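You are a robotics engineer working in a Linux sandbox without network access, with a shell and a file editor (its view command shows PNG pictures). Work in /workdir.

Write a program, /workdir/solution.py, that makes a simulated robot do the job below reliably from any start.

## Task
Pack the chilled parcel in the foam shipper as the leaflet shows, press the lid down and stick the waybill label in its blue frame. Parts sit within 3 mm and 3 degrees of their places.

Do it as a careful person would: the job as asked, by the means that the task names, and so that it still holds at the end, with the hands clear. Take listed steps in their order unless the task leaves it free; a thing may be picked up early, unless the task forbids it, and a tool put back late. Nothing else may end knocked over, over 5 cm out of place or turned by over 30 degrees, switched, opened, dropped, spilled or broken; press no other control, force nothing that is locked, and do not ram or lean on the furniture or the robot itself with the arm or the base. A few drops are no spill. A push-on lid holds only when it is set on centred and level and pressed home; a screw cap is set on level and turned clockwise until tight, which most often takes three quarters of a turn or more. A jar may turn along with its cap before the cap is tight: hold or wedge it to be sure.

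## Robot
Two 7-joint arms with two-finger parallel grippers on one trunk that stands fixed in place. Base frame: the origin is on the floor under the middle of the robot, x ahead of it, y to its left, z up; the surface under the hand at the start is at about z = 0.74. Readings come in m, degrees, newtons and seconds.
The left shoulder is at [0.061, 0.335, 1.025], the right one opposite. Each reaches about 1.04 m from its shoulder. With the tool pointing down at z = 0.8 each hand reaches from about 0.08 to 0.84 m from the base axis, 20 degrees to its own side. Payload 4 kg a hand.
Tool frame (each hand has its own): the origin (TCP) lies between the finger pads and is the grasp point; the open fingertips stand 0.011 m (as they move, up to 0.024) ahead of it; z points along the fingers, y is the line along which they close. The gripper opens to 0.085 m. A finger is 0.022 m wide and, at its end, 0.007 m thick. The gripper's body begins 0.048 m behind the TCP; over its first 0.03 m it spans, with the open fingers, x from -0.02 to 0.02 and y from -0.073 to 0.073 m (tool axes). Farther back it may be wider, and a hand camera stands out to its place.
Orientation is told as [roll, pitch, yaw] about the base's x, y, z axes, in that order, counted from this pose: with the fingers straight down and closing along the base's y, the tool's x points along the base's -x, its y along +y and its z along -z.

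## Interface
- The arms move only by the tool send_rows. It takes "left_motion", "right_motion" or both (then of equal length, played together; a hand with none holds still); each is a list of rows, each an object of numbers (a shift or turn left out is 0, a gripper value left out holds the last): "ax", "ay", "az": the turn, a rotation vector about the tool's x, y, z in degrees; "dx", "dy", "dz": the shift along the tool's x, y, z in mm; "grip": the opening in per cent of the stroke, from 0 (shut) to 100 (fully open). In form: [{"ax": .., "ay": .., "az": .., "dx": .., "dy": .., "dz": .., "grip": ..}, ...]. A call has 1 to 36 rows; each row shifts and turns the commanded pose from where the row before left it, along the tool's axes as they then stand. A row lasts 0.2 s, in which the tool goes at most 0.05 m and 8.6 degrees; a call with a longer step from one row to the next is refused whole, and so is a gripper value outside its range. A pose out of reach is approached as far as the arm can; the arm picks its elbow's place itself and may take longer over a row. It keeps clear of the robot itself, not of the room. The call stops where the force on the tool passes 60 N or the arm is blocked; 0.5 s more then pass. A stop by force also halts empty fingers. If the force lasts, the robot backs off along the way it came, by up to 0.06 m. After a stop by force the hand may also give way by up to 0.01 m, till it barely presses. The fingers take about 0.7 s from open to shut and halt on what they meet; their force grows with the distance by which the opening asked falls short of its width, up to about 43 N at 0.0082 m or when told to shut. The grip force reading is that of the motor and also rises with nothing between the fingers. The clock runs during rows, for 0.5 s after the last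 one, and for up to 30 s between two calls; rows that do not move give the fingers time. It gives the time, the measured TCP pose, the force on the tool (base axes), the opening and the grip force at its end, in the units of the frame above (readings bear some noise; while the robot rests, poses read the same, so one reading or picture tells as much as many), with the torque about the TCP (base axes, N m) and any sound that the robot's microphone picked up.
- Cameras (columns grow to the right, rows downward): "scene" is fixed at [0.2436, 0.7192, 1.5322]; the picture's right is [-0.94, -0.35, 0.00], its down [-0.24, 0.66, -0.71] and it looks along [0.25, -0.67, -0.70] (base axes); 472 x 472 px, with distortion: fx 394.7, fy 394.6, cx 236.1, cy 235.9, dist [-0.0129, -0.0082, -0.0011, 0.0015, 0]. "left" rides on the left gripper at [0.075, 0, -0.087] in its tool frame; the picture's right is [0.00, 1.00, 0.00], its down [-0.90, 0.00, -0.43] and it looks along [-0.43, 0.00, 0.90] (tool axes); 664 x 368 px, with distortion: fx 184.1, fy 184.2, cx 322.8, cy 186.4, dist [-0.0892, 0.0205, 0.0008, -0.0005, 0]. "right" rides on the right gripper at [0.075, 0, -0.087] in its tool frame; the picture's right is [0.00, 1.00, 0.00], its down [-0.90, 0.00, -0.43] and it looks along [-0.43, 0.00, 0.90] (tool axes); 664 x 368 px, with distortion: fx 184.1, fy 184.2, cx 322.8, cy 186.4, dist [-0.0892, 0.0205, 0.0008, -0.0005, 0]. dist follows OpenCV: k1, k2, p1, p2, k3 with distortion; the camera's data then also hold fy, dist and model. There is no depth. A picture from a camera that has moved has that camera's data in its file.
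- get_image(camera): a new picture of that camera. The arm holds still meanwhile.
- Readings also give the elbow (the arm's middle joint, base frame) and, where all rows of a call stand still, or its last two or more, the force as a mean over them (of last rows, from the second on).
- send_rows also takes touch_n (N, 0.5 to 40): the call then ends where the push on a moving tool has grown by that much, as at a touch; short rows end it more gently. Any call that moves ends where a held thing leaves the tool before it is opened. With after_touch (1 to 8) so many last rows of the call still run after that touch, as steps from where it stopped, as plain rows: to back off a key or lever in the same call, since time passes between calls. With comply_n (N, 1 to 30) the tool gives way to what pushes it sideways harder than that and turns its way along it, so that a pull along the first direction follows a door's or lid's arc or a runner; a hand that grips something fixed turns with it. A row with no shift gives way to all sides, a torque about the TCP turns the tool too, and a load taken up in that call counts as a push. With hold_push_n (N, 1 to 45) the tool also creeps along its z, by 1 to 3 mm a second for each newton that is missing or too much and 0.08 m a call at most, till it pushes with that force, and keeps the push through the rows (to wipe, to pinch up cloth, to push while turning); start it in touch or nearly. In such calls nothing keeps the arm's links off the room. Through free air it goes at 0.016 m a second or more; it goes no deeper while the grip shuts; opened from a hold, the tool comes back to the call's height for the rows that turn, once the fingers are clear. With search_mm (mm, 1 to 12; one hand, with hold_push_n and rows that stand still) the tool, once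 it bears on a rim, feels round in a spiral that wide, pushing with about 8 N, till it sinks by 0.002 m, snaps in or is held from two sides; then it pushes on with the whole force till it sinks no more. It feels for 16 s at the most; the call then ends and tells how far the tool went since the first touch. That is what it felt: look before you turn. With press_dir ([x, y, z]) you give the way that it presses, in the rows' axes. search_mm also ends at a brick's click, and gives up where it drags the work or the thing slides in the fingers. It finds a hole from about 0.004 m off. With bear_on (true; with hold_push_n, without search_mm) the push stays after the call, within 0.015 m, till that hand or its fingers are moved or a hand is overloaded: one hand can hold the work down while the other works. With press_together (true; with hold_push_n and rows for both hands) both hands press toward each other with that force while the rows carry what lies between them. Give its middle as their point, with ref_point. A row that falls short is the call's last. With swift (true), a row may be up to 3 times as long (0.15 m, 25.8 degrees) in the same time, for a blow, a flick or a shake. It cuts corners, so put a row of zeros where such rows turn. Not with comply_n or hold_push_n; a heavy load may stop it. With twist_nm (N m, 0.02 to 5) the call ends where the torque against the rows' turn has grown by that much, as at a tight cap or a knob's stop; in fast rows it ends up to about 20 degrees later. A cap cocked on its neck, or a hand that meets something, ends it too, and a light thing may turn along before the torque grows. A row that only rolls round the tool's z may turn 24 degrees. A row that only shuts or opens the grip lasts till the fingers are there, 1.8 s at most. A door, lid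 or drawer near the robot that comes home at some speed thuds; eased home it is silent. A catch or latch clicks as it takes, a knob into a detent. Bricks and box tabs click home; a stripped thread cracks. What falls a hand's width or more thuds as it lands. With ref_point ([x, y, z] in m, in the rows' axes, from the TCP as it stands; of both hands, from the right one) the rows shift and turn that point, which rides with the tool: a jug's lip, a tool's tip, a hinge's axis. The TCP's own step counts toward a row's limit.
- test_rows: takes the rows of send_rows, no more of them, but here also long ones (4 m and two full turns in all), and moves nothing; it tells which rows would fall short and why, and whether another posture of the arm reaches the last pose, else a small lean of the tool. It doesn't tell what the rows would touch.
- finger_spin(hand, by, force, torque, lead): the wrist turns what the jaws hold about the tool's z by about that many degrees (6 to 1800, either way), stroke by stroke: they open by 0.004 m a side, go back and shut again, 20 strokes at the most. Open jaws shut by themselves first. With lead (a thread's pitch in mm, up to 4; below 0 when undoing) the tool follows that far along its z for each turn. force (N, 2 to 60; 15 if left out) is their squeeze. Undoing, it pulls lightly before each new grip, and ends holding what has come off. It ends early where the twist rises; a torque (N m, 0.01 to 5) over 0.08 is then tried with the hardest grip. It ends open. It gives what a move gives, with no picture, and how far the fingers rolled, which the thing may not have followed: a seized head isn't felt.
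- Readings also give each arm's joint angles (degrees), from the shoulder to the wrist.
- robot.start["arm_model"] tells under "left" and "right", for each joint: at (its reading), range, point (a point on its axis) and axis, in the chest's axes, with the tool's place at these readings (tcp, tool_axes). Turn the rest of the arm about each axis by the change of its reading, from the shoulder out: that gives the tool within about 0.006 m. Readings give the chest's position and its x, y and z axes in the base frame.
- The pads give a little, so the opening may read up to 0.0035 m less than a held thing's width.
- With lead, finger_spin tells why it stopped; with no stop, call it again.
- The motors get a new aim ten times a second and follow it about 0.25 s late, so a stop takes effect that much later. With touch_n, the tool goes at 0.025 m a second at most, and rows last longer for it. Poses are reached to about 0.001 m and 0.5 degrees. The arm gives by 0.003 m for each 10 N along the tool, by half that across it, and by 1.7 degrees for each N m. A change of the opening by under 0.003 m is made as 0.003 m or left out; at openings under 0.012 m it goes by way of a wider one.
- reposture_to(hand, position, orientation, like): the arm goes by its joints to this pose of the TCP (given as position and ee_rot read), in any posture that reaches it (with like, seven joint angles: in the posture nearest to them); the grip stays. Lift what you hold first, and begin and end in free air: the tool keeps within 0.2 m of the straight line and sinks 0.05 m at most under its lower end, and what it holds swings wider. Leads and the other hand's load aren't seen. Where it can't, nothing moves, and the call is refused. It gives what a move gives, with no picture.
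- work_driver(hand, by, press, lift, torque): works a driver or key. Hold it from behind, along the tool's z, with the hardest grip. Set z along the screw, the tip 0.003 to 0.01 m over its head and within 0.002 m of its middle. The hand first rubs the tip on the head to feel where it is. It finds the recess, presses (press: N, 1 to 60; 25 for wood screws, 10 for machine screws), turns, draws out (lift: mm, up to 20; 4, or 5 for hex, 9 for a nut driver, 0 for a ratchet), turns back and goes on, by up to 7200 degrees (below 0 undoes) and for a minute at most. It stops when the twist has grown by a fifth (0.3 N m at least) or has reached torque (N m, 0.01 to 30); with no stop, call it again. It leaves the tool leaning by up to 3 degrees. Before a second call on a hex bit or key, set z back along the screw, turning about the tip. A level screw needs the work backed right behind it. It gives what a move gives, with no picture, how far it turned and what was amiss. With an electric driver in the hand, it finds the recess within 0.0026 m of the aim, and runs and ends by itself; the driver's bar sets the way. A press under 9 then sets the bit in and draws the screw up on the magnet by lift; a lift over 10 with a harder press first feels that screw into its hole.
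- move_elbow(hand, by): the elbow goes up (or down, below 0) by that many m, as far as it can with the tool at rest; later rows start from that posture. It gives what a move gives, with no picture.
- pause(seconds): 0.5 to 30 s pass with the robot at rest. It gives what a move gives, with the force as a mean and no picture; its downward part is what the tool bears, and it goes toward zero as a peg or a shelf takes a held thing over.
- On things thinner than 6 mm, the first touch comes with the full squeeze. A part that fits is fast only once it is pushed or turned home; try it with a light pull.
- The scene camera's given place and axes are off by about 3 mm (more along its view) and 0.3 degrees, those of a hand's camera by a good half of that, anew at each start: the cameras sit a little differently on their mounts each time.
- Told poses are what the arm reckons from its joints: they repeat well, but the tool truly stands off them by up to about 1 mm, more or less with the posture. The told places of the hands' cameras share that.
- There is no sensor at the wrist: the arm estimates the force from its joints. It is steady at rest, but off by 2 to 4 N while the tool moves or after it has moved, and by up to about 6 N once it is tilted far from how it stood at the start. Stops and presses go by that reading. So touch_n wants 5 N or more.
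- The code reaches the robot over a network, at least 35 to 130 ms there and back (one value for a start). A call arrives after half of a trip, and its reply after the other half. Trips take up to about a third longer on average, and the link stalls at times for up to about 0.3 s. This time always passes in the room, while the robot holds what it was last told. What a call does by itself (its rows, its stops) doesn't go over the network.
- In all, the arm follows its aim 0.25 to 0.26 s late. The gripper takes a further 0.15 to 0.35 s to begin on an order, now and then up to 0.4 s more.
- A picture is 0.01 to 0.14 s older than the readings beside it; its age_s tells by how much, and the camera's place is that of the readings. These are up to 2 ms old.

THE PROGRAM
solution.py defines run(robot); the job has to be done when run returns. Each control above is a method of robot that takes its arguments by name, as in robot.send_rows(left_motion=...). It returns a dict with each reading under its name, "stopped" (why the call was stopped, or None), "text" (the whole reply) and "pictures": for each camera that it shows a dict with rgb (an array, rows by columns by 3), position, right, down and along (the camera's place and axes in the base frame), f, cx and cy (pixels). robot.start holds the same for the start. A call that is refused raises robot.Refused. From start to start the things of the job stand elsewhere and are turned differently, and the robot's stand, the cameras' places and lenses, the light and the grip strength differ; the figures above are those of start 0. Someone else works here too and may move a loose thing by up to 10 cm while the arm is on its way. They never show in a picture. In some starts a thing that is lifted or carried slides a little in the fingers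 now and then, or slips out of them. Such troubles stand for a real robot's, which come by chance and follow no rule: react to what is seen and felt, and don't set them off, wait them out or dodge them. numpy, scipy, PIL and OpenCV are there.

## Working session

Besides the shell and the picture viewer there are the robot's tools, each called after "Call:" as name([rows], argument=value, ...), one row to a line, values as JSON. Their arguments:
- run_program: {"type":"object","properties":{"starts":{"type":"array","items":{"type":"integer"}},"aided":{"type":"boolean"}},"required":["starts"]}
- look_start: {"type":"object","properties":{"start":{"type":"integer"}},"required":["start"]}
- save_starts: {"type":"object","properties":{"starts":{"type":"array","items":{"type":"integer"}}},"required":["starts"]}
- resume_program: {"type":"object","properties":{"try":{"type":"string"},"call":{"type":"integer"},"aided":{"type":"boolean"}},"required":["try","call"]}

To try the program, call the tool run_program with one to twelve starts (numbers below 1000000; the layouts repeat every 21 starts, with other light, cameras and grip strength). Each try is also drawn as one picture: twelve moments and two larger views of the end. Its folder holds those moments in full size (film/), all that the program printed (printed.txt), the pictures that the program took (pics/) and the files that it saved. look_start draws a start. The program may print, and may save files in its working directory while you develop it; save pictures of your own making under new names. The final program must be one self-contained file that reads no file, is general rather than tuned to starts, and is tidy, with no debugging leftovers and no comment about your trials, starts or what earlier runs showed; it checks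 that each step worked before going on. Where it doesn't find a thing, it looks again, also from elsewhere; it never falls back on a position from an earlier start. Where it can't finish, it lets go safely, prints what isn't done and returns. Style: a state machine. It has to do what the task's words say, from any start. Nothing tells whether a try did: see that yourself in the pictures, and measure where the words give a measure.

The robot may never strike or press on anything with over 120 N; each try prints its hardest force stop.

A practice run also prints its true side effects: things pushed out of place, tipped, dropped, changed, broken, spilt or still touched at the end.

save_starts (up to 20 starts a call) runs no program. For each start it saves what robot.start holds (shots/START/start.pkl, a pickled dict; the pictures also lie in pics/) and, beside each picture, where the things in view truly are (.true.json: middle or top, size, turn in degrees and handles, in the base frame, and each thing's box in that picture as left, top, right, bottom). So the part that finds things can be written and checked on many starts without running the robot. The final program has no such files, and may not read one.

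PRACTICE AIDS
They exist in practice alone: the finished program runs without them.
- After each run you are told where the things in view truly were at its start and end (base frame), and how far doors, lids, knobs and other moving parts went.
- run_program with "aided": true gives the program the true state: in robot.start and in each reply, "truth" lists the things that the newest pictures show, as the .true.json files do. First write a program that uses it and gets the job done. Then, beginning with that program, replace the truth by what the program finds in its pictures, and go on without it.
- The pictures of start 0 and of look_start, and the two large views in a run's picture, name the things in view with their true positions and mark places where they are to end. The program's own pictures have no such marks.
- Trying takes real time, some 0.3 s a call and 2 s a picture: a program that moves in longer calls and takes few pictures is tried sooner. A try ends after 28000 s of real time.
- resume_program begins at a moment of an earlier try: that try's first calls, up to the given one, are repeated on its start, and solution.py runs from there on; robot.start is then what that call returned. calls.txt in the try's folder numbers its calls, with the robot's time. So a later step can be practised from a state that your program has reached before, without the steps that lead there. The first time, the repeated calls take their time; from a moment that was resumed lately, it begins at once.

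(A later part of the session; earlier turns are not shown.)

```bash
cd /workdir; cat src/p35_fit.py src/p40_kinds.py src/p45_room.py
```

```text
# ---------------------------------------------------------------- fitting shapes to pictures

class Edges:
    """Points on a thing's edges, in its own axes, each with the edge's direction and the side on which
    the picture plane is brighter."""

    def __init__(self, plane, points, along, bright, least=3.0):
        self.plane, self.points, self.along, self.bright, self.least = plane, points, along, bright, least

    def only(self, keep):
        return Edges(self.plane, self.points[keep], self.along[keep], self.bright[keep], self.least)


def rectangle(plane, half, z, bright_inside=True, pitch=0.006, trim=0.004):
    """The edges of a level rectangle."""
    points, along, inward = [], [], []
    for axis in (0, 1):
        run = np.linspace(trim - half[axis], half[axis] - trim, max(3, int(2 * half[axis] / pitch)))
        t, n = np.eye(3)[axis], np.eye(3)[1 - axis]
        for sign in (-1, 1):
            points.append(run[:, None] * t + sign * half[1 - axis] * n + z * UP)
            along.append(np.tile(t, (len(run), 1)))
            inward.append(np.tile(-sign * n, (len(run), 1)))
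    return Edges(plane, np.vstack(points), np.vstack(along), np.vstack(inward) * (1 if bright_inside else -1))


def silhouette(plane, pieces, eye, pitch=0.003):
    """The outline, seen from `eye`, of convex pieces that are brighter than what lies behind them."""
    ahead = unit(np.vstack(pieces).mean(0) - eye)
    across = np.linalg.svd(ahead[None])[2][1:]

    def flat(points):
        return (100 * (points - eye) @ across.T / np.maximum((points - eye) @ ahead, 1e-3)[:, None]).astype(np.float32)

    rings = [piece[cv2.convexHull(flat(piece), returnPoints=False)[:, 0]] for piece in pieces]
    points, along, bright = [], [], []
    for ring, piece in zip(rings, pieces):
        others = [flat(other) for other in rings if other is not ring]
        for a, b in zip(ring, np.roll(ring, -1, 0)):
            count = max(1, round(np.linalg.norm(b - a) / pitch))
            run = a + (b - a) * ((np.arange(count) + 0.5) / count)[:, None]
            for point, (u, v) in zip(run, flat(run).tolist()):
                if all(cv2.pointPolygonTest(other, (u, v), True) < -0.3 for other in others):
                    points.append(point)
                    along.append(b - a)
                    bright.append(piece.mean(0) - point)
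    points, along, bright = (np.reshape(v, (-1, 3)) for v in (points, along, bright))
    return Edges(plane, points, unit(along), unit(bright), least=6.0)


class Trace:
    """Where a picture shows a thing's edges: each point's step, looked for within `reach` pixels across it."""

    def __init__(self, view, edges, pose, reach):
        self.view, self.looked = view, 0
        self.points, self.uv, self.normal = np.zeros((0, 3)), np.zeros((0, 2)), np.zeros((0, 2))
        if len(edges.points):
            edges = edges.only(view.sees(pose.at(edges.points)))
        if len(edges.points):
            self.measure(edges, pose, reach)

    def measure(self, edges, pose, reach):
        view, world = self.view, pose.at(edges.points)
        uv = view.project(world)
        along = unit(view.project(world + 1e-4 * edges.along @ pose.R.T) - uv + 1e-9)
        normal = along[:, ::-1] * [1, -1]
        side = ((view.project(world + 1e-4 * edges.bright @ pose.R.T) - uv) * normal).sum(1)
        normal *= np.where(side < 0, -1, 1)[:, None]
        steps = np.arange(-reach - 1.5, reach + 1.51, 0.5)
        line = uv[:, None] + steps[:, None] * normal[:, None]
        profile = sum(view.sample(view.plane(edges.plane), line + k * along[:, None]) for k in (-0.7, 0, 0.7)) / 3
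        slope = (profile[:, 4:] + profile[:, 3:-1] - profile[:, 1:-3] - profile[:, :-4]) / 3
        clear = view.sample(view.clear, line[:, 3:-3]) > 0.99
        steps, rows = steps[3:-3], np.arange(len(uv))
        peaks = slope[:, 1:-1] * (clear & (slope[:, 1:-1] >= slope[:, :-2]) & (slope[:, 1:-1] > slope[:, 2:]))
        best = np.argmax(peaks * np.exp(-0.5 * (steps / reach) ** 2), 1)
        before, at, after = (slope[rows, best + k] for k in range(3))
        offset = steps[best] + 0.25 * np.clip((after - before) / np.maximum(2 * at - before - after, 1e-6), -1, 1)
        found = peaks[rows, best] > edges.least
        self.looked = len(uv)
        self.points, self.uv, self.normal = edges.points[found], (uv + offset[:, None] * normal)[found], normal[found]

    def misses(self, pose, camera=None):
        seen = self.view.pixels((camera or self.view.camera).local(pose.at(self.points)))
        return ((seen - self.uv) * self.normal).sum(1)


def traces(shape, pose, views, reach):
    found = [Trace(view, edges, pose, reach) for view in views for edges in shape(pose.local(view.camera.p))]
    return [t for t in found if t.looked]


def solve(misses, start, scale, rounds=3):
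    """Robust least squares. `misses(x)` is in pixels; x counts in expected spreads, which hold it near 0."""
    x = np.array(start, float)
    for _ in range(rounds):
        r = misses(x)
        J = np.column_stack([(misses(x + 1e-3 * e) - r) / 1e-3 for e in np.eye(len(x))])
        w = 1 / (1 + (r / scale) ** 2) ** 2
        x -= np.linalg.solve(J.T @ (J * w[:, None]) + np.eye(len(x)), J.T @ (w * r) + x)
    return x


def freedoms(*ways):
    """The ways in which a fit may move a thing: ("shift", direction, metres) or ("turn", axis, degrees)."""
    return np.array([np.r_[unit(v) * size, 0, 0, 0] if way == "shift" else np.r_[0, 0, 0, unit(v) * np.radians(size)]
                     for way, v, size in ways])


ON_LEVEL = freedoms(("shift", (1, 0, 0), 0.01), ("shift", (0, 1, 0), 0.01), ("turn", UP, 8))
ANYHOW = freedoms(("shift", (1, 0, 0), 0.005), ("shift", (0, 1, 0), 0.005), ("shift", UP, 0.008),
                  ("turn", UP, 3), ("turn", (1, 0, 0), 3), ("turn", (0, 1, 0), 3))


class Fit:
    """A shape fitted to pictures: its pose, how many edge points could be seen and the share that agree."""

    def __init__(self, shape, guess, views, free=ON_LEVEL, reaches=(5, 3, 2)):
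        x, self.pose, found = np.zeros(len(free)), guess, []
        for reach in reaches:
            found = traces(shape, self.pose, views, reach)
            if not found:
                break
            x = solve(lambda x: np.concatenate([t.misses(guess.nudged(x @ free)) for t in found]), x, reach / 2.5)
            self.pose = guess.nudged(x @ free)
        self.seen = sum(t.looked for t in found)
        self.share = sum(int((np.abs(t.misses(self.pose)) < 1.0).sum()) for t in found) / max(self.seen, 1)

    def good(self, share=0.55, seen=20):
        return self.share >= share and self.seen >= seen


def calibrate(views, shape, guess, mount):
    """Finds a hand camera's mount error from its pictures of a level thing. Gives it and the thing's pose."""
    spread = np.array([0.002, 0.002, 0.002, 0.004, 0.004, 0.004])
    x = np.r_[np.r_[mount.p, np.radians(turn_vector(mount.R))] / spread, np.zeros(3)]

    def unpack(x):
        return Pose().nudged(x[:6] * spread), guess.nudged(x[6:] @ ON_LEVEL)

    def misses(x):
        mount, pose = unpack(x)
        return np.concatenate([np.zeros(0)] + [t.misses(pose, t.view.told @ mount) for t in found])

    for reach in (8, 6, 4, 2, 2):
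        mount, pose = unpack(x)
        for view in views:
            view.camera = view.told @ mount
        found = traces(shape, pose, views, reach)
        x = solve(misses, x, reach / 3)
    return unpack(x)


class Layer:
    """A level cut through a thing, for the search: a rounded rectangle with a band that shows the mask's
    colour and a band that doesn't. Bands count from the outline outward."""

    def __init__(self, mask, z, half, radius=0.0, shows=(-1, -0.001), lacks=(0.003, 0.010)):
        self.mask, self.z, self.half, self.radius = mask, z, np.array(half), radius
        self.shows, self.lacks = shows, lacks

    def kernel(self, yaw, cell):
        n = int((np.hypot(*self.half) + 0.014) / cell)
        fine = (np.arange(-3 * n - 1, 3 * n + 2) * cell / 3).astype(np.float32)
        c, s = np.float32(heading(yaw)[:2])
        a = np.abs(fine[:, None] * c + fine * s) - np.float32(self.half[0] - self.radius)
        b = np.abs(fine * c - fine[:, None] * s) - np.float32(self.half[1] - self.radius)
        d = np.hypot(np.maximum(a, 0), np.maximum(b, 0)) + np.minimum(np.maximum(a, b), 0) - self.radius
        shows, lacks = ((d > low) & (d < high) for low, high in (self.shows, self.lacks))
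        kernel = (shows / shows.sum() - lacks / lacks.sum()).astype(np.float32)
        return 9 * cv2.resize(kernel, (2 * n + 1, 2 * n + 1), interpolation=cv2.INTER_AREA)


def search(layers, yaws, views, area, base, cell, count):
    """The likeliest places of a thing that stands on the level `base` within the area (x0, x1, y0, y1)."""
    rim = max(np.hypot(*layer.half) for layer in layers)
    xs, ys = np.arange(area[0] - rim, area[1] + rim, cell), np.arange(area[2] - rim, area[3] + rim, cell)
    grid = np.stack(np.meshgrid(xs, ys, [0.0], indexing="ij"), -1)[:, :, 0]
    maps = []
    for layer in layers:
        points = grid + UP * (base + layer.z)
        total, weight = np.zeros(grid.shape[:2], np.float32), np.full(grid.shape[:2], 0.01, np.float32)
        for view in views:
            uv, rays = view.project(points), view.camera.p - points
            w = view.sample(view.clear, uv) * rays[..., 2] / np.linalg.norm(rays, axis=-1) ** 2
            total += w * view.sample(view.plane(layer.mask), uv)
            weight += w
        maps.append(total / weight)
    scores = np.array([sum(cv2.filter2D(level, -1, layer.kernel(yaw, cell), borderType=cv2.BORDER_CONSTANT)
                           for layer, level in zip(layers, maps)) for yaw in yaws]) / len(layers)
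    best, which = scores.max(0), scores.argmax(0)
    inside = ((grid[..., :2] >= area[::2]) & (grid[..., :2] <= area[1::2])).all(-1)
    peaks = np.argwhere((best == ndimage.maximum_filter(best, int(0.03 / cell))) & (best > 0.15) & inside)
    peaks = sorted(peaks.tolist(), key=lambda ij: -best[ij[0], ij[1]])[:count]
    return [(Pose.flat(xs[i], ys[j], base, yaws[which[i, j]]), float(best[i, j])) for i, j in peaks]


# ---------------------------------------------------------------- the things of the job

def slab(half, bottom, top):
    return box_corners((-half[0], half[0]), (-half[1], half[1]), (bottom, top))


def facing(edges, eye, least):
    """Keeps the edges from whose dark side the eye looks, by at least the slope `least`."""
    rays = eye - edges.points
    return edges.only(-(rays * edges.bright).sum(1) > least * rays[:, 2])


class Body:
    """An upright box in a thing's axes, with its upright edges rounded by `radius`."""

    def __init__(self, half, bottom, top, centre=(0, 0), radius=0.0):
        self.centre = np.array([*centre, (bottom + top) / 2])
        self.half, self.radius = np.array([*half, (top - bottom) / 2]), radius
        if radius:
            self.corners = np.vstack([circle(radius, bottom, 12), circle(radius, top, 12)])
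        else:
            self.corners = slab(half, bottom, top) + [*centre, 0]

    def distance(self, points):
        q = np.abs(points - self.centre) - self.half + [self.radius, self.radius, 0]
        side = np.hypot(*np.maximum(q[:, :2], 0).T) + np.minimum(q[:, :2].max(1), 0) - self.radius
        return np.hypot(np.maximum(side, 0), np.maximum(q[:, 2], 0)) + np.minimum(np.maximum(side, q[:, 2]), 0)

    def hides(self, points, eye):
        """Tells for each point whether the box stands between it and the eye."""
        shares = (self.centre + np.outer(SIDES, self.half)[:, None] - points) / (eye - points + 1e-9)
        enter, leave = shares.min(0).max(1), shares.max(0).min(1)
        return (enter > 0.005) & (enter < leave)


class Kind:
    """What a kind of thing measures and looks like. `shape(eye)` gives the edges to fit, `layers` the cuts
    to search with, `period` the turn after which it looks the same (None: any)."""

    def __init__(self, name, bodies, shape, layers=(), period=180, base=TABLE):
        self.name, self.bodies, self.shape = name, bodies, shape
        self.layers, self.period, self.base = layers, period, base
        self.corners = np.vstack([body.corners for body in bodies])
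        self.size = np.hypot(*self.corners[:, :2].T).max()
        self.height = self.corners[:, 2].max()

    def top_shape(self, eye):
        """The edges that still show once the thing is packed."""
        return [edges.only(edges.points[:, 2] > 0.033) for edges in self.shape(eye)]

    def outline(self, eye):
        """The edges of a divider that hangs free."""
        return [silhouette("card", [self.corners], eye)]

    def spot(self, views, area, count, base=None):
        """Rough poses of such things in the area, each with a score."""
        large = self.size > 0.05
        yaws = np.arange(0, self.period, 4 if large else 10) if self.period else [0.0]
        return search(self.layers, yaws, views, area, base or self.base, 0.004 if large else 0.003, count)

    def find(self, views, area, count=1, guesses=(), base=None):
        """Up to `count` fits of such things standing in the area, the best first."""
        fits = [(Fit(self.shape, pose, views, reaches=(8, 4, 2, 2)), 0.6) for pose in guesses]
        for pose, score in self.spot(views, area, count + 3, base):
            # A single picture places a thing poorly along the line of sight.
            sight = unit((pose.p - views[0].camera.p) * [1, 1, 0])
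            fits += [(Fit(self.shape, pose.moved(sight * shift), views, reaches=(8, 4, 2, 2)), score)
                     for shift in ((0, -0.012, 0.012) if len(views) == 1 else (0,))]
        found = []
        for fit, _ in sorted(fits, key=lambda pair: -pair[0].share - pair[1]):
            if fit.good(0.45) and all(np.linalg.norm(fit.pose.p - other.pose.p) > 0.025 for other in found):
                found.append(fit)
        return found[:count]


SHIPPER_OUTSIDE = rectangle("light", SHIPPER_HALF, LEDGE)
SHIPPER_INSIDE = rectangle("light", CAVITY_HALF, LIP, bright_inside=False)
LABEL_EDGES = rectangle("light", LABEL_HALF, 0.0, pitch=0.004)
RACK_EDGES = rectangle("brown", RACK_HALF, RACK_TOP)
BOTTLE_PIECES = [np.vstack([circle(0.0175, 0.078), circle(0.0175, 0.058)]),
                 np.vstack([circle(0.017, 0.058), circle(0.026, 0.045), circle(0.026, 0.034)])]
BRICK_PIECES = [np.vstack([slab((0.0272, 0.0093), 0.0025, 0.0655), slab((0.0247, 0.0068), 0, 0.068)])]


def shipper_shape(eye):
    return [facing(SHIPPER_OUTSIDE, eye, -1.0), facing(SHIPPER_INSIDE, eye, 0.15)]


def rack_shape(eye):
    return [facing(RACK_EDGES, eye, -0.3)]


def bottle_kind(name, colour):
    bodies = [Body((r, r), bottom, top, radius=r)
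              for r, bottom, top in ((0.026, 0, 0.047), (0.0215, 0.047, 0.053), (0.0175, 0.053, 0.078))]
    layers = [Layer("is " + colour, z, (r, r), r) for z, r in ((0.077, 0.0175), (0.042, 0.026))]
    return Kind(name, bodies, lambda eye: [silhouette(colour, BOTTLE_PIECES, eye)], layers, None)


def divider_kind(name, length):
    half = (length / 2, 0.0015)
    top = rectangle("brown", half, 0.044, pitch=0.004, trim=0.001)
    return Kind(name, [Body(half, 0, 0.044)], lambda eye: [top])


def frame_lines(z, width=1.0, pitch=0.006):
    """The outer and inner edges of the lid's blue frame."""
    return [rectangle("blue", np.add(FRAME_HALF, side * FRAME_LINE / 2) * (1, width), z, side > 0, pitch, 0.007)
            for side in SIDES]


def lid_kind(width):
    """The lid, squeezed to this share of its width."""
    half, frame, handle = (np.multiply(half, (1, width)) for half in (SHIPPER_HALF, FRAME_HALF, HANDLE_HALF))
    edges = [rectangle("light", half, LID_TOP)] + frame_lines(LID_TOP, width)
    bodies = [Body(half, 0, LID_TOP)] + [Body(handle, LID_TOP, HANDLE_TOP, (s * HANDLE_AT, 0)) for s in SIDES]
    return Kind("lid", bodies, lambda eye: edges,
                [Layer("is white", LID_TOP, half, shows=(-0.03, -0.002)),
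                 Layer("is ink", LID_TOP, frame, shows=(-0.002, 0.002), lacks=(0.006, 0.012))])


WALL = 0.0175 / 2
SHIPPER = Kind("shipper",
               [Body(SHIPPER_HALF, 0, FLOOR)]
               + [Body((SHIPPER_HALF[0], WALL), 0, LIP, (0, s * (CAVITY_HALF[1] + WALL))) for s in SIDES]
               + [Body((WALL, SHIPPER_HALF[1]), 0, LIP, (s * (CAVITY_HALF[0] + WALL), 0)) for s in SIDES]
               + [Body((0.0035, CAVITY_HALF[1]), 0, WALL_TOP, (s * CROSS_WALL, 0)) for s in SIDES],
               shipper_shape,
               [Layer("is white", LEDGE, SHIPPER_HALF, shows=(-0.015, -0.002)),
                Layer("is white", LIP, CAVITY_HALF, shows=(0.001, 0.008), lacks=(-0.010, -0.002))])
LID, SQUEEZED_LID = lid_kind(1.0), lid_kind(0.6)
LABEL = Kind("waybill label", [Body(LABEL_HALF, 0, 0.0005)], lambda eye: [LABEL_EDGES],
             [Layer("is paper", 0.0, LABEL_HALF, shows=(-0.012, -0.001))], base=TABLE + LABEL_LEVEL)
RACK = Kind("divider rack",
            [Body((RACK_HALF[0], 0.046), 0, RACK_TOP, (0, 0.012))]
            + [Body((half, 0.0052), 0, 0.016, (0, slot)) for half, slot in zip((0.093, 0.063, 0.063), RACK_SLOTS)],
            rack_shape, [Layer("is brown", RACK_TOP, RACK_HALF, shows=(-0.03, -0.002))])
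CHILLI = bottle_kind("chilli sauce bottle", "red")
HONEY = bottle_kind("honey bottle", "yellow")
BRICK = Kind("ice brick", [Body((0.0275, 0.0095), 0, 0.068)],
             lambda eye: [silhouette("blue", BRICK_PIECES, eye, 0.002)],
             [Layer("is blue", z, (0.0275, 0.0095)) for z in (0.066, 0.035, 0.003)])
LONG_DIVIDER = divider_kind("long divider", 0.179)
SHORT_DIVIDER = divider_kind("short divider", 0.118)


# ---------------------------------------------------------------- the room

class Thing:
    """A thing of the job where it was last seen; `place` is its place in the shipper once it is packed.
    It is `fallen` if it doesn't stand on the table or in the rack."""

    def __init__(self, kind, pose, fallen=False):
        self.kind, self.pose, self.place, self.fallen, self.tried = kind, pose, None, fallen, []

    def corners(self):
        return self.pose.at(self.kind.corners)

    def middle(self):
        return self.pose.at(UP * self.kind.height / 2)

    def note_try(self, tool):
        self.tried.append((self.middle(), tool))

    def was_tried(self, tool):
        """Tells whether a hand has already come for the thing like this, and it still lies where it lay then."""
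        fingers = np.outer((0, -0.03), UP)
        return any(np.linalg.norm(tool.at(fingers) - other.at(fingers)) < 0.018 for middle, other in self.tried
                   if np.linalg.norm(middle - self.middle()) < 0.008)

    def likeliest(self, pose):
        """Of the poses in which the thing looks the same, the one that is turned least from its last."""
        spin = pose.yaw - self.pose.yaw
        return pose @ Pose.flat(0, 0, 0, wrap(spin, self.kind.period) - spin) if self.kind.period else pose


# The fixed furniture, in the axes of the divider rack, whose y faces the robot.
LEAFLET = Body((0.215, 0.05), 0, 0.31, (0, -0.05))
LEAFLET_FOOT = Pose((0, -0.064, 0), turn((1, 0, 0), 30))
NEXT_LEAFLET_AT = -0.755
NEXT_STATIONS = [Body((0.205, 0.1125), 0, 0.092, (-0.655, 0.1425)), Body((0.2, 0.3), 0, 0.07, (0.79, 0.1))]
BACK_WALL = Body((1.0, 0.1), 0, 1.0, (0, -0.35))
TRUNK = Body((0.13, 0.42), 0, 1.15)
DISPENSER = Body((0.060, 0.059), -LABEL_LEVEL, 0, (0.019, 0))


class Room:
    """What stands on the table."""

    def __init__(self):
        self.things, self.dispenser = [], None
        self.furniture = [(Pose(), [TRUNK])]

    def furnish(self, rack, views):
        """Notes the rack and the furniture round it. The views tell where along the wall the leaflet leans."""
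        foot, xs = rack @ LEAFLET_FOOT, np.arange(-0.4, 0.5, 0.005)
        points = foot.at([[(x, 0, z) for z in (0.04, 0.06, 0.08, 0.1, 0.12)] for x in xs])
        votes = sum(view.sample(view.clear * (view.plane("is cream") - 0.4), view.project(points)) for view in views)
        leaflet_at = xs[np.argmax(np.convolve(votes.sum(1), np.ones(85), "same"))]
        self.things.append(Thing(RACK, rack))
        self.furniture += [(foot @ Pose((x, 0, 0)), [LEAFLET]) for x in (leaflet_at, NEXT_LEAFLET_AT)]
        self.furniture.append((rack, NEXT_STATIONS + [BACK_WALL]))

    def all(self, kind):
        return [thing for thing in self.things if thing.kind is kind]

    def one(self, kind):
        return next(iter(self.all(kind)), None)

    def loose(self, kind):
        return [thing for thing in self.all(kind) if not thing.place]

    def at(self, place):
        return next((thing for thing in self.things if thing.place is place), None)

    def in_shipper(self, pose):
        return bool((np.abs(self.one(SHIPPER).pose.local(pose.p)[:2]) < SHIPPER_HALF).all())

    def move(self, thing, pose):
        """Notes a thing's new pose. What is packed goes along with the shipper."""
        pose = thing.likeliest(pose)
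        if thing.kind is SHIPPER:
            for packed in self.things:
                if packed.place:
                    packed.pose = pose @ thing.pose.inv() @ packed.pose
        thing.pose = pose

    def obstacles(self, without=None):
        found = self.furniture + [(t.pose, t.kind.bodies) for t in self.things if t is not without]
        return found + [(self.dispenser, [DISPENSER])] if self.dispenser else found

    def gaps(self, points, without=None, heed=0.04):
        """The distances of these points from the table, and then from each obstacle that lies within `heed`."""
        gaps = [points[:, 2].min() - TABLE, heed]
        for pose, bodies in self.obstacles(without):
            local = pose.local(points)
            low, high = local.min(0) - heed, local.max(0) + heed
            gaps += [body.distance(local).min() for body in bodies
                     if (body.centre + body.half > low).all() and (body.centre - body.half < high).all()]
        return np.array(gaps)

    def ground(self, spot):
        """The height at which fingertips come to rest at this spot: on the table, or on the rack's base."""
        point = self.one(RACK).pose.local(np.r_[spot[:2], TABLE][None])
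        return TABLE + RACK_TOP * (RACK.bodies[0].distance(point)[0] < 0.007)

    def hides(self, points, eye, without):
        """Tells for each point whether a thing stands between it and the eye."""
        return np.any([body.hides(thing.pose.local(points), thing.pose.local(eye))
                       for thing in self.things if thing is not without for body in thing.kind.bodies], 0)

    def highest(self, without=None):
        return max([TABLE + 0.095] + [thing.corners()[:, 2].max() for thing in self.things if thing is not without])
```

```bash
cd /workdir; cat src/p50_arm.py src/p60_plan.py
```

```text
# ---------------------------------------------------------------- the arms

DOWN = np.diag([-1.0, 1.0, -1.0])
HEADROOM = 0.02                         # between what is carried and the highest thing on the table


class Setback(Exception):
    """A step that didn't work out."""


def between(a, b, step, twist=0.0):
    """Poses along the straight way from a to b, at most `step` apart, turning by `twist` about the vertical."""
    rest = turn_vector(a.R.T @ turn(UP, -twist) @ b.R)
    count = int(np.ceil(max(np.linalg.norm(b.p - a.p) / step, (abs(twist) + np.linalg.norm(rest)) / 8, 1)))
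    return [Pose(a.p + (b.p - a.p) * t,
                 turn(UP, twist * t) @ a.R @ Rotation.from_rotvec(rest * t, degrees=True).as_matrix())
            for t in np.arange(1, count + 1) / count]


def rows(path):
    """The rows that lead from each pose to the next."""
    steps = (np.r_[1000 * a.local(b.p), turn_vector(a.R.T @ b.R)] for a, b in zip(path, path[1:]))
    return [dict(zip(("dx", "dy", "dz", "ax", "ay", "az"), step.tolist())) for step in steps]


class Link:
    """The robot's controls, and the newest readings."""

    def __init__(self, robot):
        self.robot, self.readings = robot, dict(robot.start)

    def call(self, control, **arguments):
        try:
            reply = getattr(self.robot, control)(**arguments)
        except self.robot.Refused as refusal:
            raise Setback(f"{control} was refused: {refusal}") from refusal
        self.readings.update(reply)
        return reply


class Arm:
    """One arm with its camera. `aim` is the pose that it was last sent to, `load` the plan whose thing it holds."""

    def __init__(self, link, hand):
        self.link, self.hand = link, hand
        chest = Pose(link.readings["chest position"], np.array(link.readings["chest axes"]).T)
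        self.kinematics = Kinematics(link.readings["arm_model"][hand], chest)
        self.aim, self.load = self.pose, None
        self.mount, self.gain, self.calibrated = Pose(), 1.0, False
        self.rest = Pose((0.42, 0.45 * self.kinematics.outward, 1.02), hand_axes(0))

    def reading(self, name):
        return self.link.readings[f"{self.hand}_{name}"]

    @property
    def pose(self):
        turned = Rotation.from_euler("xyz", self.reading("ee_rot"), degrees=True).as_matrix()
        return Pose(self.reading("position"), turned @ DOWN)

    @property
    def width(self):
        return self.reading("gripper_width")

    @property
    def held(self):
        return self.load and self.load.thing

    def is_at(self, pose, distance, angle):
        return np.linalg.norm(self.pose.p - pose.p) < distance and self.pose.angle_to(pose) < angle

    def follow(self, path, opening=None, **options):
        """Goes along the poses, one a row. Tells whether the hand came to the last one."""
        path = [self.aim] + path + path[-1:]
        motion = rows(path)
        if opening is not None:
            motion[0]["grip"] = 100 * opening / FULL_OPENING
        for done in range(0, len(motion), 36):
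            part = motion[done:done + 36]
            reply = self.link.call("send_rows", **{self.hand + "_motion": part}, **options)
            self.aim = path[done + len(part)]
            came = not reply["stopped"] and self.is_at(self.aim, 0.012, 4)
            if not came or not self.is_at(self.aim, 0.0022, 1.2):
                self.aim = self.pose
            if not came:
                return False
        return True

    def can_follow(self, path):
        every = len(path) // 30 + 1
        motion = rows([self.aim] + path[every - 1::every] + path[-1:])
        return "fall short" not in self.link.robot.test_rows(**{self.hand + "_motion": motion})["text"]

    def line(self, goal, step=0.03, **options):
        return self.follow(between(self.aim, goal, step), **options)

    def go(self, goal, step=0.03, **options):
        if not self.line(goal, step, **options):
            raise Setback(f"the {self.hand} hand didn't get where it was sent")

    def lift(self, height):
        self.line(self.within_reach(self.aim.raised(height)))

    def back_off(self, distance, step=0.01):
        self.line(self.aim.moved(-distance * self.aim.R[:, 2]), step)

    def settle(self, goal):
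        """Takes out what the hand stands off the goal, and gives the aim at which it stands best."""
        for _ in range(3):
            off = goal.p - self.pose.p
            if np.hypot(*off[:2]) < 0.0008 and abs(off[2]) < 0.0012 and self.pose.angle_to(goal) < 0.6:
                break
            self.line(Pose(self.aim.p + 0.7 * off, goal.R))
        return self.aim

    def grip(self, opening):
        self.link.call("send_rows", **{self.hand + "_motion": [{"grip": 100 * opening / FULL_OPENING}]})

    def let_go(self):
        self.grip(self.load.release)
        self.load = None

    def reposture(self, goal):
        angles, _ = self.kinematics.posture(goal, 0.733)
        if angles is None:
            raise Setback(f"the {self.hand} arm can't reach there")
        orientation = Rotation.from_matrix(goal.R @ DOWN).as_euler("xyz", degrees=True)
        reply = self.link.call("reposture_to", hand=self.hand, position=goal.p.tolist(),
                               orientation=orientation.tolist(), like=angles.tolist())
        self.aim = goal if self.is_at(goal, 0.0022, 1.2) else self.pose
        if reply["stopped"]:
            raise Setback(f"the {self.hand} arm was stopped")

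    def within_reach(self, pose):
        """The pose, shifted level toward the shoulder or away from it as far as the arm demands."""
        wrist = self.kinematics.wrist(pose)
        level = np.hypot(*wrist[:2])
        allowed = np.clip(level, self.kinematics.nearest(wrist[2]), np.sqrt(max(0.727 ** 2 - wrist[2] ** 2, 0)))
        return pose.moved((allowed - level) * unit(wrist * [1, 1, 0]))

    def twist_to(self, goal):
        """The turn about the vertical to the goal that keeps the wrist's last joint within its range."""
        model = self.kinematics
        x, y, z, w = Rotation.from_matrix(goal.R @ self.aim.R.T).as_quat()
        twist = wrap(np.degrees(2 * np.arctan2(z, w)))
        angles, _ = model.posture(self.within_reach(goal), 0.733)
        if angles is None:
            return twist
        swing = wrap(bearing(model.wrist(goal)) - bearing(model.wrist(self.aim)))
        roll = swing + model.signs[6] * (self.reading("joint angles")[6] - angles[6])
        return roll + wrap(twist - roll)

    def route(self, goal, twist, room):
        """The way across over everything on the table, bent where there is too little room."""
        start, end, routes = self.aloft(self.aim, room), self.aloft(goal, room), []
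        for back, up in ((0, 0), (0.05, 0), (0.1, 0), (0.05, 0.05), (0.15, 0.05), (-0.08, 0.05)):
            a, b = (pose.moved(np.array([-back, 0, up])) for pose in (start, end))
            across = [start] + between(start, a, 0.04) + between(a, b, 0.046, twist) + between(b, end, 0.04)
            across = [self.within_reach(self.aloft(pose, room)) for pose in across]
            routes.append((min(room.gaps(pose.at(self.shape()), self.held).min() for pose in across), across))
            if routes[-1][0] > 0.012:
                break
        return max(routes, key=first)[1]

    def shape(self):
        """Points over the hand and its load, in tool axes."""
        return np.vstack([hand_points(FULL_OPENING)] + ([self.load.outline()] if self.load else []))

    def aloft(self, pose, room, headroom=HEADROOM):
        """The pose, raised till the hand and its load are over everything on the table."""
        level = room.highest(self.held) + headroom
        return pose.raised(max(0.0, level - pose.at(self.shape())[:, 2].min()))

    def way(self, goal, room):
        """A path up, across and down to the goal that the arm can follow, or None."""
        near = self.twist_to(goal)
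        for twist in (near, near - 360 * np.sign(near))[:1 + (abs(near) > 70)]:
            across = self.route(goal, twist, room)
            corners = [self.aim] + across + [goal]
            path = [pose for a, b in zip(corners, corners[1:])
                    if np.linalg.norm(a.p - b.p) > 2e-4 or a.angle_to(b) > 0.1
                    for pose in between(a, b, 0.048 if b in across[1:] else 0.03)] or [goal]
            if self.can_follow(path):
                return path
        return None

    def travel(self, goal, room, opening=FULL_OPENING):
        """Goes to the goal over everything on the table. Empty fingers take the given opening on the way."""
        if room.gaps(goal.at(hand_points(opening)), self.held).min() < -0.005:
            raise Setback(f"there is no room for the {self.hand} hand")
        path = self.way(goal, room)
        if not path:
            self.line(self.within_reach(self.aloft(self.aim, room, 0.07)))
            if self.reading("joint angles")[1] < 0:
                # The shoulder has turned over; it can only turn back where the upper arm stands upright.
                self.line(self.rest)
                self.reposture(self.rest)
            self.reposture(self.within_reach(self.aloft(goal, room, 0.07)))
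            path = between(self.aim, goal, 0.03)
        self.follow(path, None if self.load else opening)
        if self.link.readings["stopped"]:
            raise Setback(f"the {self.hand} arm was stopped on its way")
        if not self.is_at(goal, 0.0022, 1.2):
            self.go(goal)

    def retire(self, room):
        if not self.is_at(self.rest, 0.01, 5):
            self.travel(self.rest, room)

    def press(self, pads, forces, room):
        """Presses straight down with the shut fingertips at each of these poses in turn."""
        self.travel(pads[0].raised(0.03), room, opening=0)
        for pad, force in zip(pads, forces):
            over = pad.at_height(max(self.aim.p[2], pad.p[2] + 0.012))
            self.follow(between(self.aim, over, 0.04) + between(over, pad.raised(0.002), 0.008))
            self.follow([self.aim] * 9, hold_push_n=force, press_dir=(-pad.R[2]).tolist(), bear_on=True)
            firm = self.reading("contact_force")[2] > 0.6 * force and -0.025 < self.pose.p[2] - pad.p[2] < 0.006
            self.line(self.aim.at_height(pad.p[2] + 0.035), 0.015)
            if not firm:
                raise Setback("the fingers found nothing firm to press")

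    def body(self, pose, opening):
        """Points along the arm and over its hand at a pose, each with the radius of what lies round it."""
        hand = pose.at(hand_points(opening))
        angles, _ = self.kinematics.posture(pose, 0.733)
        joints = self.kinematics.forward(self.reading("joint angles") if angles is None else angles)[1]
        links = np.vstack([np.linspace(joints[1], joints[3], 8), np.linspace(joints[3], joints[5], 8)])
        return np.vstack([hand, links]), np.r_[np.zeros(len(hand)), np.full(len(links), 0.05)]

    def crowding(self, pose, opening, others):
        """A cost that grows as the arm at this pose nears the other arm's bodies, and is infinite close by."""
        points, radii = self.body(pose, opening)
        gap = min((spatial.distance.cdist(points, other) - radii[:, None] - thick).min() for other, thick in others)
        return 0.6 / gap if gap > 0.03 else np.inf

    def look(self):
        """A new view, without the fingers."""
        view = View(self.link.robot.get_image(camera=self.hand)["pictures"][self.hand], self.mount, self.gain)
        view.hide_fingers(self.pose, self.width)
        return view


# ---------------------------------------------------------------- grasps and places

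class Place:
    """Where a part belongs, in the shipper's axes; it passes the rim shifted by `bias`.
    A place that isn't `packed` is a spot elsewhere, in the base's axes."""

    def __init__(self, kind, pose, bias=(0, 0, 0), packed=True):
        self.kind, self.pose, self.bias, self.packed = kind, pose, np.array(bias, float), packed


PACKING = ([Place(LONG_DIVIDER, Pose.flat(0, 0, FLOOR, 0))]
           + [Place(SHORT_DIVIDER, Pose.flat(0.030 * a, 0, FLOOR, 90)) for a in SIDES]
           + [Place(HONEY, Pose.flat(0, 0.0302 * b, FLOOR, 0)) for b in SIDES]
           + [Place(CHILLI, Pose.flat(0.0602 * a, 0.0302 * b, FLOOR, 0)) for a in SIDES for b in SIDES]
           + [Place(BRICK, Pose.flat(0.1075 * a, 0.030 * b, FLOOR, 90), (-0.002 * a, -0.0005 * b, 0))
              for a in SIDES for b in SIDES]
           + [Place(LID, Pose.flat(0, 0, LEDGE, 0))])
LID_PLACE = PACKING[-1]
LABEL_PLACE = Place(LABEL, Pose.flat(0, 0, LEDGE + LID_TOP, 0))


class Grasp:
    """A way to hold a thing across its `width`: `tool` is the hand's pose in the thing's axes, once the fingers have
    `tipped` it square to the pads. They come over it by `depth` at their `opening`, and let go to `release`."""

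    def __init__(self, tool, width, opening, release, depth, cost, tipped):
        self.tool, self.width, self.opening, self.release = tool, width, opening, release
        self.depth, self.cost, self.tipped = depth, cost, tipped

    def on(self, thing):
        """The hand's pose as it takes the thing."""
        return thing.pose @ self.tipped @ self.tool


def top_grasp(kind, width, opening, release, low, side, pitch, x=0.0, lean=0.0, cost=0.0):
    """The pads meet the thing at `x` along it and reach from the height `low` up to its top; `side` and `pitch`
    turn the hand in the thing's axes; a divider may be tipped by `lean` in its rack."""
    axes, swing, depth = hand_axes(side, pitch), np.radians(pitch), kind.height - low
    back = depth / 2 * np.cos(swing)
    contact = np.array([x, 0, low + back * np.cos(swing) + 0.011 * abs(np.sin(swing))])
    cost += abs(pitch) / 12 + (pitch / 30) ** 2 + (pitch < 0) + abs(lean) / 3
    return Grasp(Pose(contact - (tip_ahead(width) - back) * axes[:, 2], axes), width, opening, release, depth, cost,
                 Pose(R=turn((1, 0, 0), lean)))


def divider_grasps(kind, offsets):
    return [top_grasp(kind, 0.003, 0.020, 0.014, low, side, pitch, x, lean, cost)
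            for low, cost in ((0.014, 0), (0.022, 8)) for side in (0, 180) for x in offsets
            for pitch in (0, 12, 24, 33, 42, -12, -24) for lean in (0, 3, -3, 6, -6, 9, -9)]


def bottle_grasps(kind):
    return [top_grasp(kind, 0.035, 0.055, 0.047, 0.059, side, pitch) for side in range(0, 360, 30)
            for pitch in (0, 12, 24, 36, -15, -30)]


PITCHES = (0, 10, 20, 30, 40, -10, -20, -30)
GRASPS = {
    LONG_DIVIDER: divider_grasps(LONG_DIVIDER, (0.0,)),
    SHORT_DIVIDER: divider_grasps(SHORT_DIVIDER, (-0.030, -0.021, 0.021, 0.030)),
    CHILLI: bottle_grasps(CHILLI),
    HONEY: bottle_grasps(HONEY),
    BRICK: [top_grasp(BRICK, 0.019, opening, 0.026, 0.0495, side, pitch, x, cost=cost)
            for side in (0, 180) for pitch in PITCHES
            for opening, x, cost in ((0.036, 0, 0), (0.031, -0.015, 6), (0.031, 0.015, 6))],
    LID: [top_grasp(LID, 0.041, FULL_OPENING, FULL_OPENING, LID_TOP + 0.001, side, pitch, x) for side in (0, 180)
          for x in (-HANDLE_AT, HANDLE_AT) for pitch in PITCHES],
}
# Grasps that only serve to set a thing down nearer by.
SPARE_GRASPS = {
    BRICK: [top_grasp(BRICK, 0.055, 0.075, 0.07, 0.04, side, pitch) for side in (90, 270) for pitch in PITCHES],
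}


class Plan:
    """One part's move: the arm and grasp that take it, and its place, turned by `spin`.
    A plan with a `sequel` ends where the other hand takes the part over. The hold on a fallen divider is `unsure`."""

    def __init__(self, arm, thing, grasp, place, spin, cost):
        self.arm, self.thing, self.grasp, self.place, self.spin, self.cost = arm, thing, grasp, place, spin, cost
        self.in_hand, self.release, self.tries, self.searches = grasp.tool.inv(), grasp.release, 0, 0
        self.sequel, self.unsure = None, thing.fallen and thing.kind in DIVIDERS

    def pick(self):
        return self.grasp.on(self.thing)

    def before(self, room_to_spare):
        """The hand's pose before it comes over the thing."""
        pick = self.pick()
        return pick.moved((-pick.R[:, 2] if self.thing.fallen else UP) * (self.grasp.depth + room_to_spare))

    def note_hold(self, tool):
        """Notes where the thing sits in fingers that have shut on it at this pose: they square it to the pads."""
        self.in_hand.p[[0, 2]] = tool.local(self.thing.pose.p)[[0, 2]]

    def note_slide(self, view, shape):
        """Notes how the thing sits in the fingers if this view shows that it has slid."""
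        tool = self.arm.pose
        held, (x, y, _) = tool @ self.in_hand, tool.R.T
        free = freedoms(("shift", x, 0.002), ("shift", y, 0.001), ("shift", UP, 0.008), ("turn", y, 6))
        free[-1, :3] = np.cross(free[-1, 3:], held.p - tool.p)
        for ways in (free,) if self.unsure else (free[:-1], free):
            fit = max((Fit(shape, held.raised(-sunk), [view], ways, reaches=(6, 4, 2, 2))
                       for sunk in (0, 0.008, 0.016, 0.024, -0.008)), key=lambda fit: round(fit.share, 1))
            if fit.good(0.55 if self.unsure else 0.7):
                if self.unsure or fit.pose.angle_to(held) > 3:
                    self.in_hand = tool.inv() @ fit.pose.moved(y * (y @ (held.p - fit.pose.p)))
                elif abs(fit.pose.p[2] - held.p[2]) > 0.0025:
                    self.in_hand = tool.inv() @ held.at_height(fit.pose.p[2])
                return

    def turn_back(self, room):
        """Makes the spot from which the thing was taken its place; or, if it had fallen, a free one nearby.
        Gives the hand's pose there."""
        spots = (spot for spot in (free_spots(room, self.thing) if self.thing.fallen else ())
                 if np.isfinite(effort(room, self.arm, spot @ self.in_hand.inv(), self.release, self.thing)))
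        self.place, self.spin, self.sequel = Place(self.thing.kind, next(spots, self.thing.pose), packed=False), 0, None
        return self.put(room)

    def held_kind(self):
        return SQUEEZED_LID if self.thing.kind is LID and self.arm.width < 0.06 else self.thing.kind

    def is_held(self):
        if self.thing.kind is LID:
            return 0.03 < self.arm.width < 0.075
        return max(-0.005, -0.5 * self.grasp.width) < self.arm.width - self.grasp.width < 0.003

    def check_hold(self):
        if not self.is_held():
            raise Setback(f"the {self.thing.kind.name} has slipped out")

    def outline(self):
        """Points round the held thing, in tool axes."""
        return self.in_hand.at(self.held_kind().corners)

    def target(self, room):
        frame = room.one(SHIPPER).pose if self.place.packed else Pose()
        return frame @ self.place.pose @ Pose.flat(0, 0, 0, self.spin)

    def put(self, room):
        return self.target(room) @ self.in_hand.inv()


def effort(room, arm, tool, opening, thing, least_gap=0.001):
    """How awkward it is for the hand to come down to a pose: infinite if it is out of reach or blocked."""
    cost = arm.kinematics.posture(tool, 0.727)[1] + (min(0, arm.kinematics.outward * tool.p[1] + 0.08) / 0.08) ** 2
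    if np.isfinite(cost):
        cost += arm.kinematics.posture(tool.raised(0.04), 0.733)[1]
    if np.isfinite(cost):
        gaps = room.gaps(tool.at(hand_points(opening)), thing, heed=0.015)
        cost += np.inf if gaps.min() < least_gap else 4 * ((1 - np.minimum(gaps, 0.015) / 0.015) ** 2).sum()
    return cost


def pick_effort(room, arm, thing, grasp):
    """The effort of taking a thing in a grasp. To take a fallen one, the fingers may brush its surroundings."""
    return effort(room, arm, grasp.on(thing), grasp.opening, thing, -0.001 if thing.fallen else 0.001)


def best_put(room, arm, thing, grasp, target, place):
    """The plan that sets a thing in this grasp down at the target pose with the least effort."""
    cost, spin = min((effort(room, arm, target @ Pose.flat(0, 0, 0, spin) @ grasp.tool, grasp.release, thing), spin)
                     for spin in range(0, 360, thing.kind.period or 30))
    return Plan(arm, thing, grasp, place, spin, grasp.cost + cost)


def best_plan(room, arms, thing, grasps, target, place):
    """The easiest way to take a thing to the target pose, or None."""
    best, least = None, np.inf
    for arm, grasp in itertools.product(arms, sorted(grasps, key=lambda grasp: grasp.cost)):
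        cost = 1.5 * arms.index(arm)
        if cost + grasp.cost < least:
            cost += pick_effort(room, arm, thing, grasp)
        if cost + grasp.cost < least:
            plan = best_put(room, arm, thing, grasp, target, place)
            if cost + plan.cost < least:
                best, least = plan, cost + plan.cost
    return best


def free_spots(room, thing):
    """Poses on the table at which a thing would stand free, the nearest first."""
    spots = [Pose.flat(x, y, TABLE, yaw) for x in np.arange(0.34, 0.7, 0.04) for y in np.arange(-0.44, 0.45, 0.04)
             for yaw in (0, 45, 90, 135)[:4 if thing.kind.period else 1]]
    return (spot for spot in sorted(spots, key=lambda spot: apart(spot, thing.pose))
            if room.gaps(spot.at(thing.kind.corners), thing)[1:].min() > 0.035)


def staging_plan(room, arms, thing, target):
    """A way to set a thing down on a free spot from which it can be packed, or None."""
    kind = thing.kind
    for spot in itertools.islice(free_spots(room, thing), 40):
        place = Place(kind, spot, packed=False)
        plan = best_plan(room, arms, thing, GRASPS[kind] + SPARE_GRASPS.get(kind, []), spot, place)
        if plan and best_plan(room, arms, Thing(kind, spot), GRASPS[kind], target, place):
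            return plan
    return None


def viewpoint(room, arm, spot, offset, side):
    """The hand's pose at which its camera, about at this offset from a spot, sees it clear of the fingers."""
    eye = spot + offset
    for _ in range(2):
        axes = hand_axes(side, 8 + np.degrees(np.arctan2((spot - eye) @ heading(side), (eye - spot)[2])))
        pose = arm.within_reach(arm.aloft(Pose(eye - axes @ CAMERA_AT, axes), room))
        eye = pose.at(CAMERA_AT)
    return pose


def easiest_views(room, arms, spot, again):
    """The arm, and three poses of it, from which its camera sees a spot best; from other sides if it looks `again`."""
    eyes = 0.24 * np.array([(-0.3, -0.55, 1), (0.35, 0, 1), (-0.3, 0.55, 1)]) * ((-0.8, 0.7, 0.9) if again else 1)
    options = []
    for arm, side in itertools.product(arms, range(0, 360, 30)):
        offsets = eyes @ turn(UP, side).T
        poses = [viewpoint(room, arm, spot, offset, side) for offset in offsets]
        cost = sum(effort(room, arm, pose, FULL_OPENING, None) / 3 + 30 * np.linalg.norm(pose.at(CAMERA_AT) - eye)
                   for pose, eye in zip(poses, spot + offsets))
        options.append((cost + 2 * arms.index(arm) + arm.aim.angle_to(poses[0]) / 60, arm, poses))
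    _, arm, poses = min(options, key=first)
    return arm, poses[::-1] if apart(arm.aim, poses[-1]) < apart(arm.aim, poses[0]) else poses


def easiest_press(room, arms, spots):
    """The arm, and its poses, that press best on these spots of the lid."""
    best, least = (None, None), np.inf
    for pitch, arm, side in itertools.product((0, 10, 20, 32), arms, range(0, 360, 30)):
        pads = [fingertips(spot, hand_axes(room.one(LID).pose.yaw + side, pitch)) for spot in spots]
        cost = pitch / 2 + arms.index(arm) + arm.aim.angle_to(pads[0]) / 90 + (side % 90 > 0)
        if cost < least:
            cost += np.mean([effort(room, arm, pad.raised(0.02), 0.0, None) for pad in pads])
        if cost < least:
            best, least = (arm, pads), cost
    return best
```

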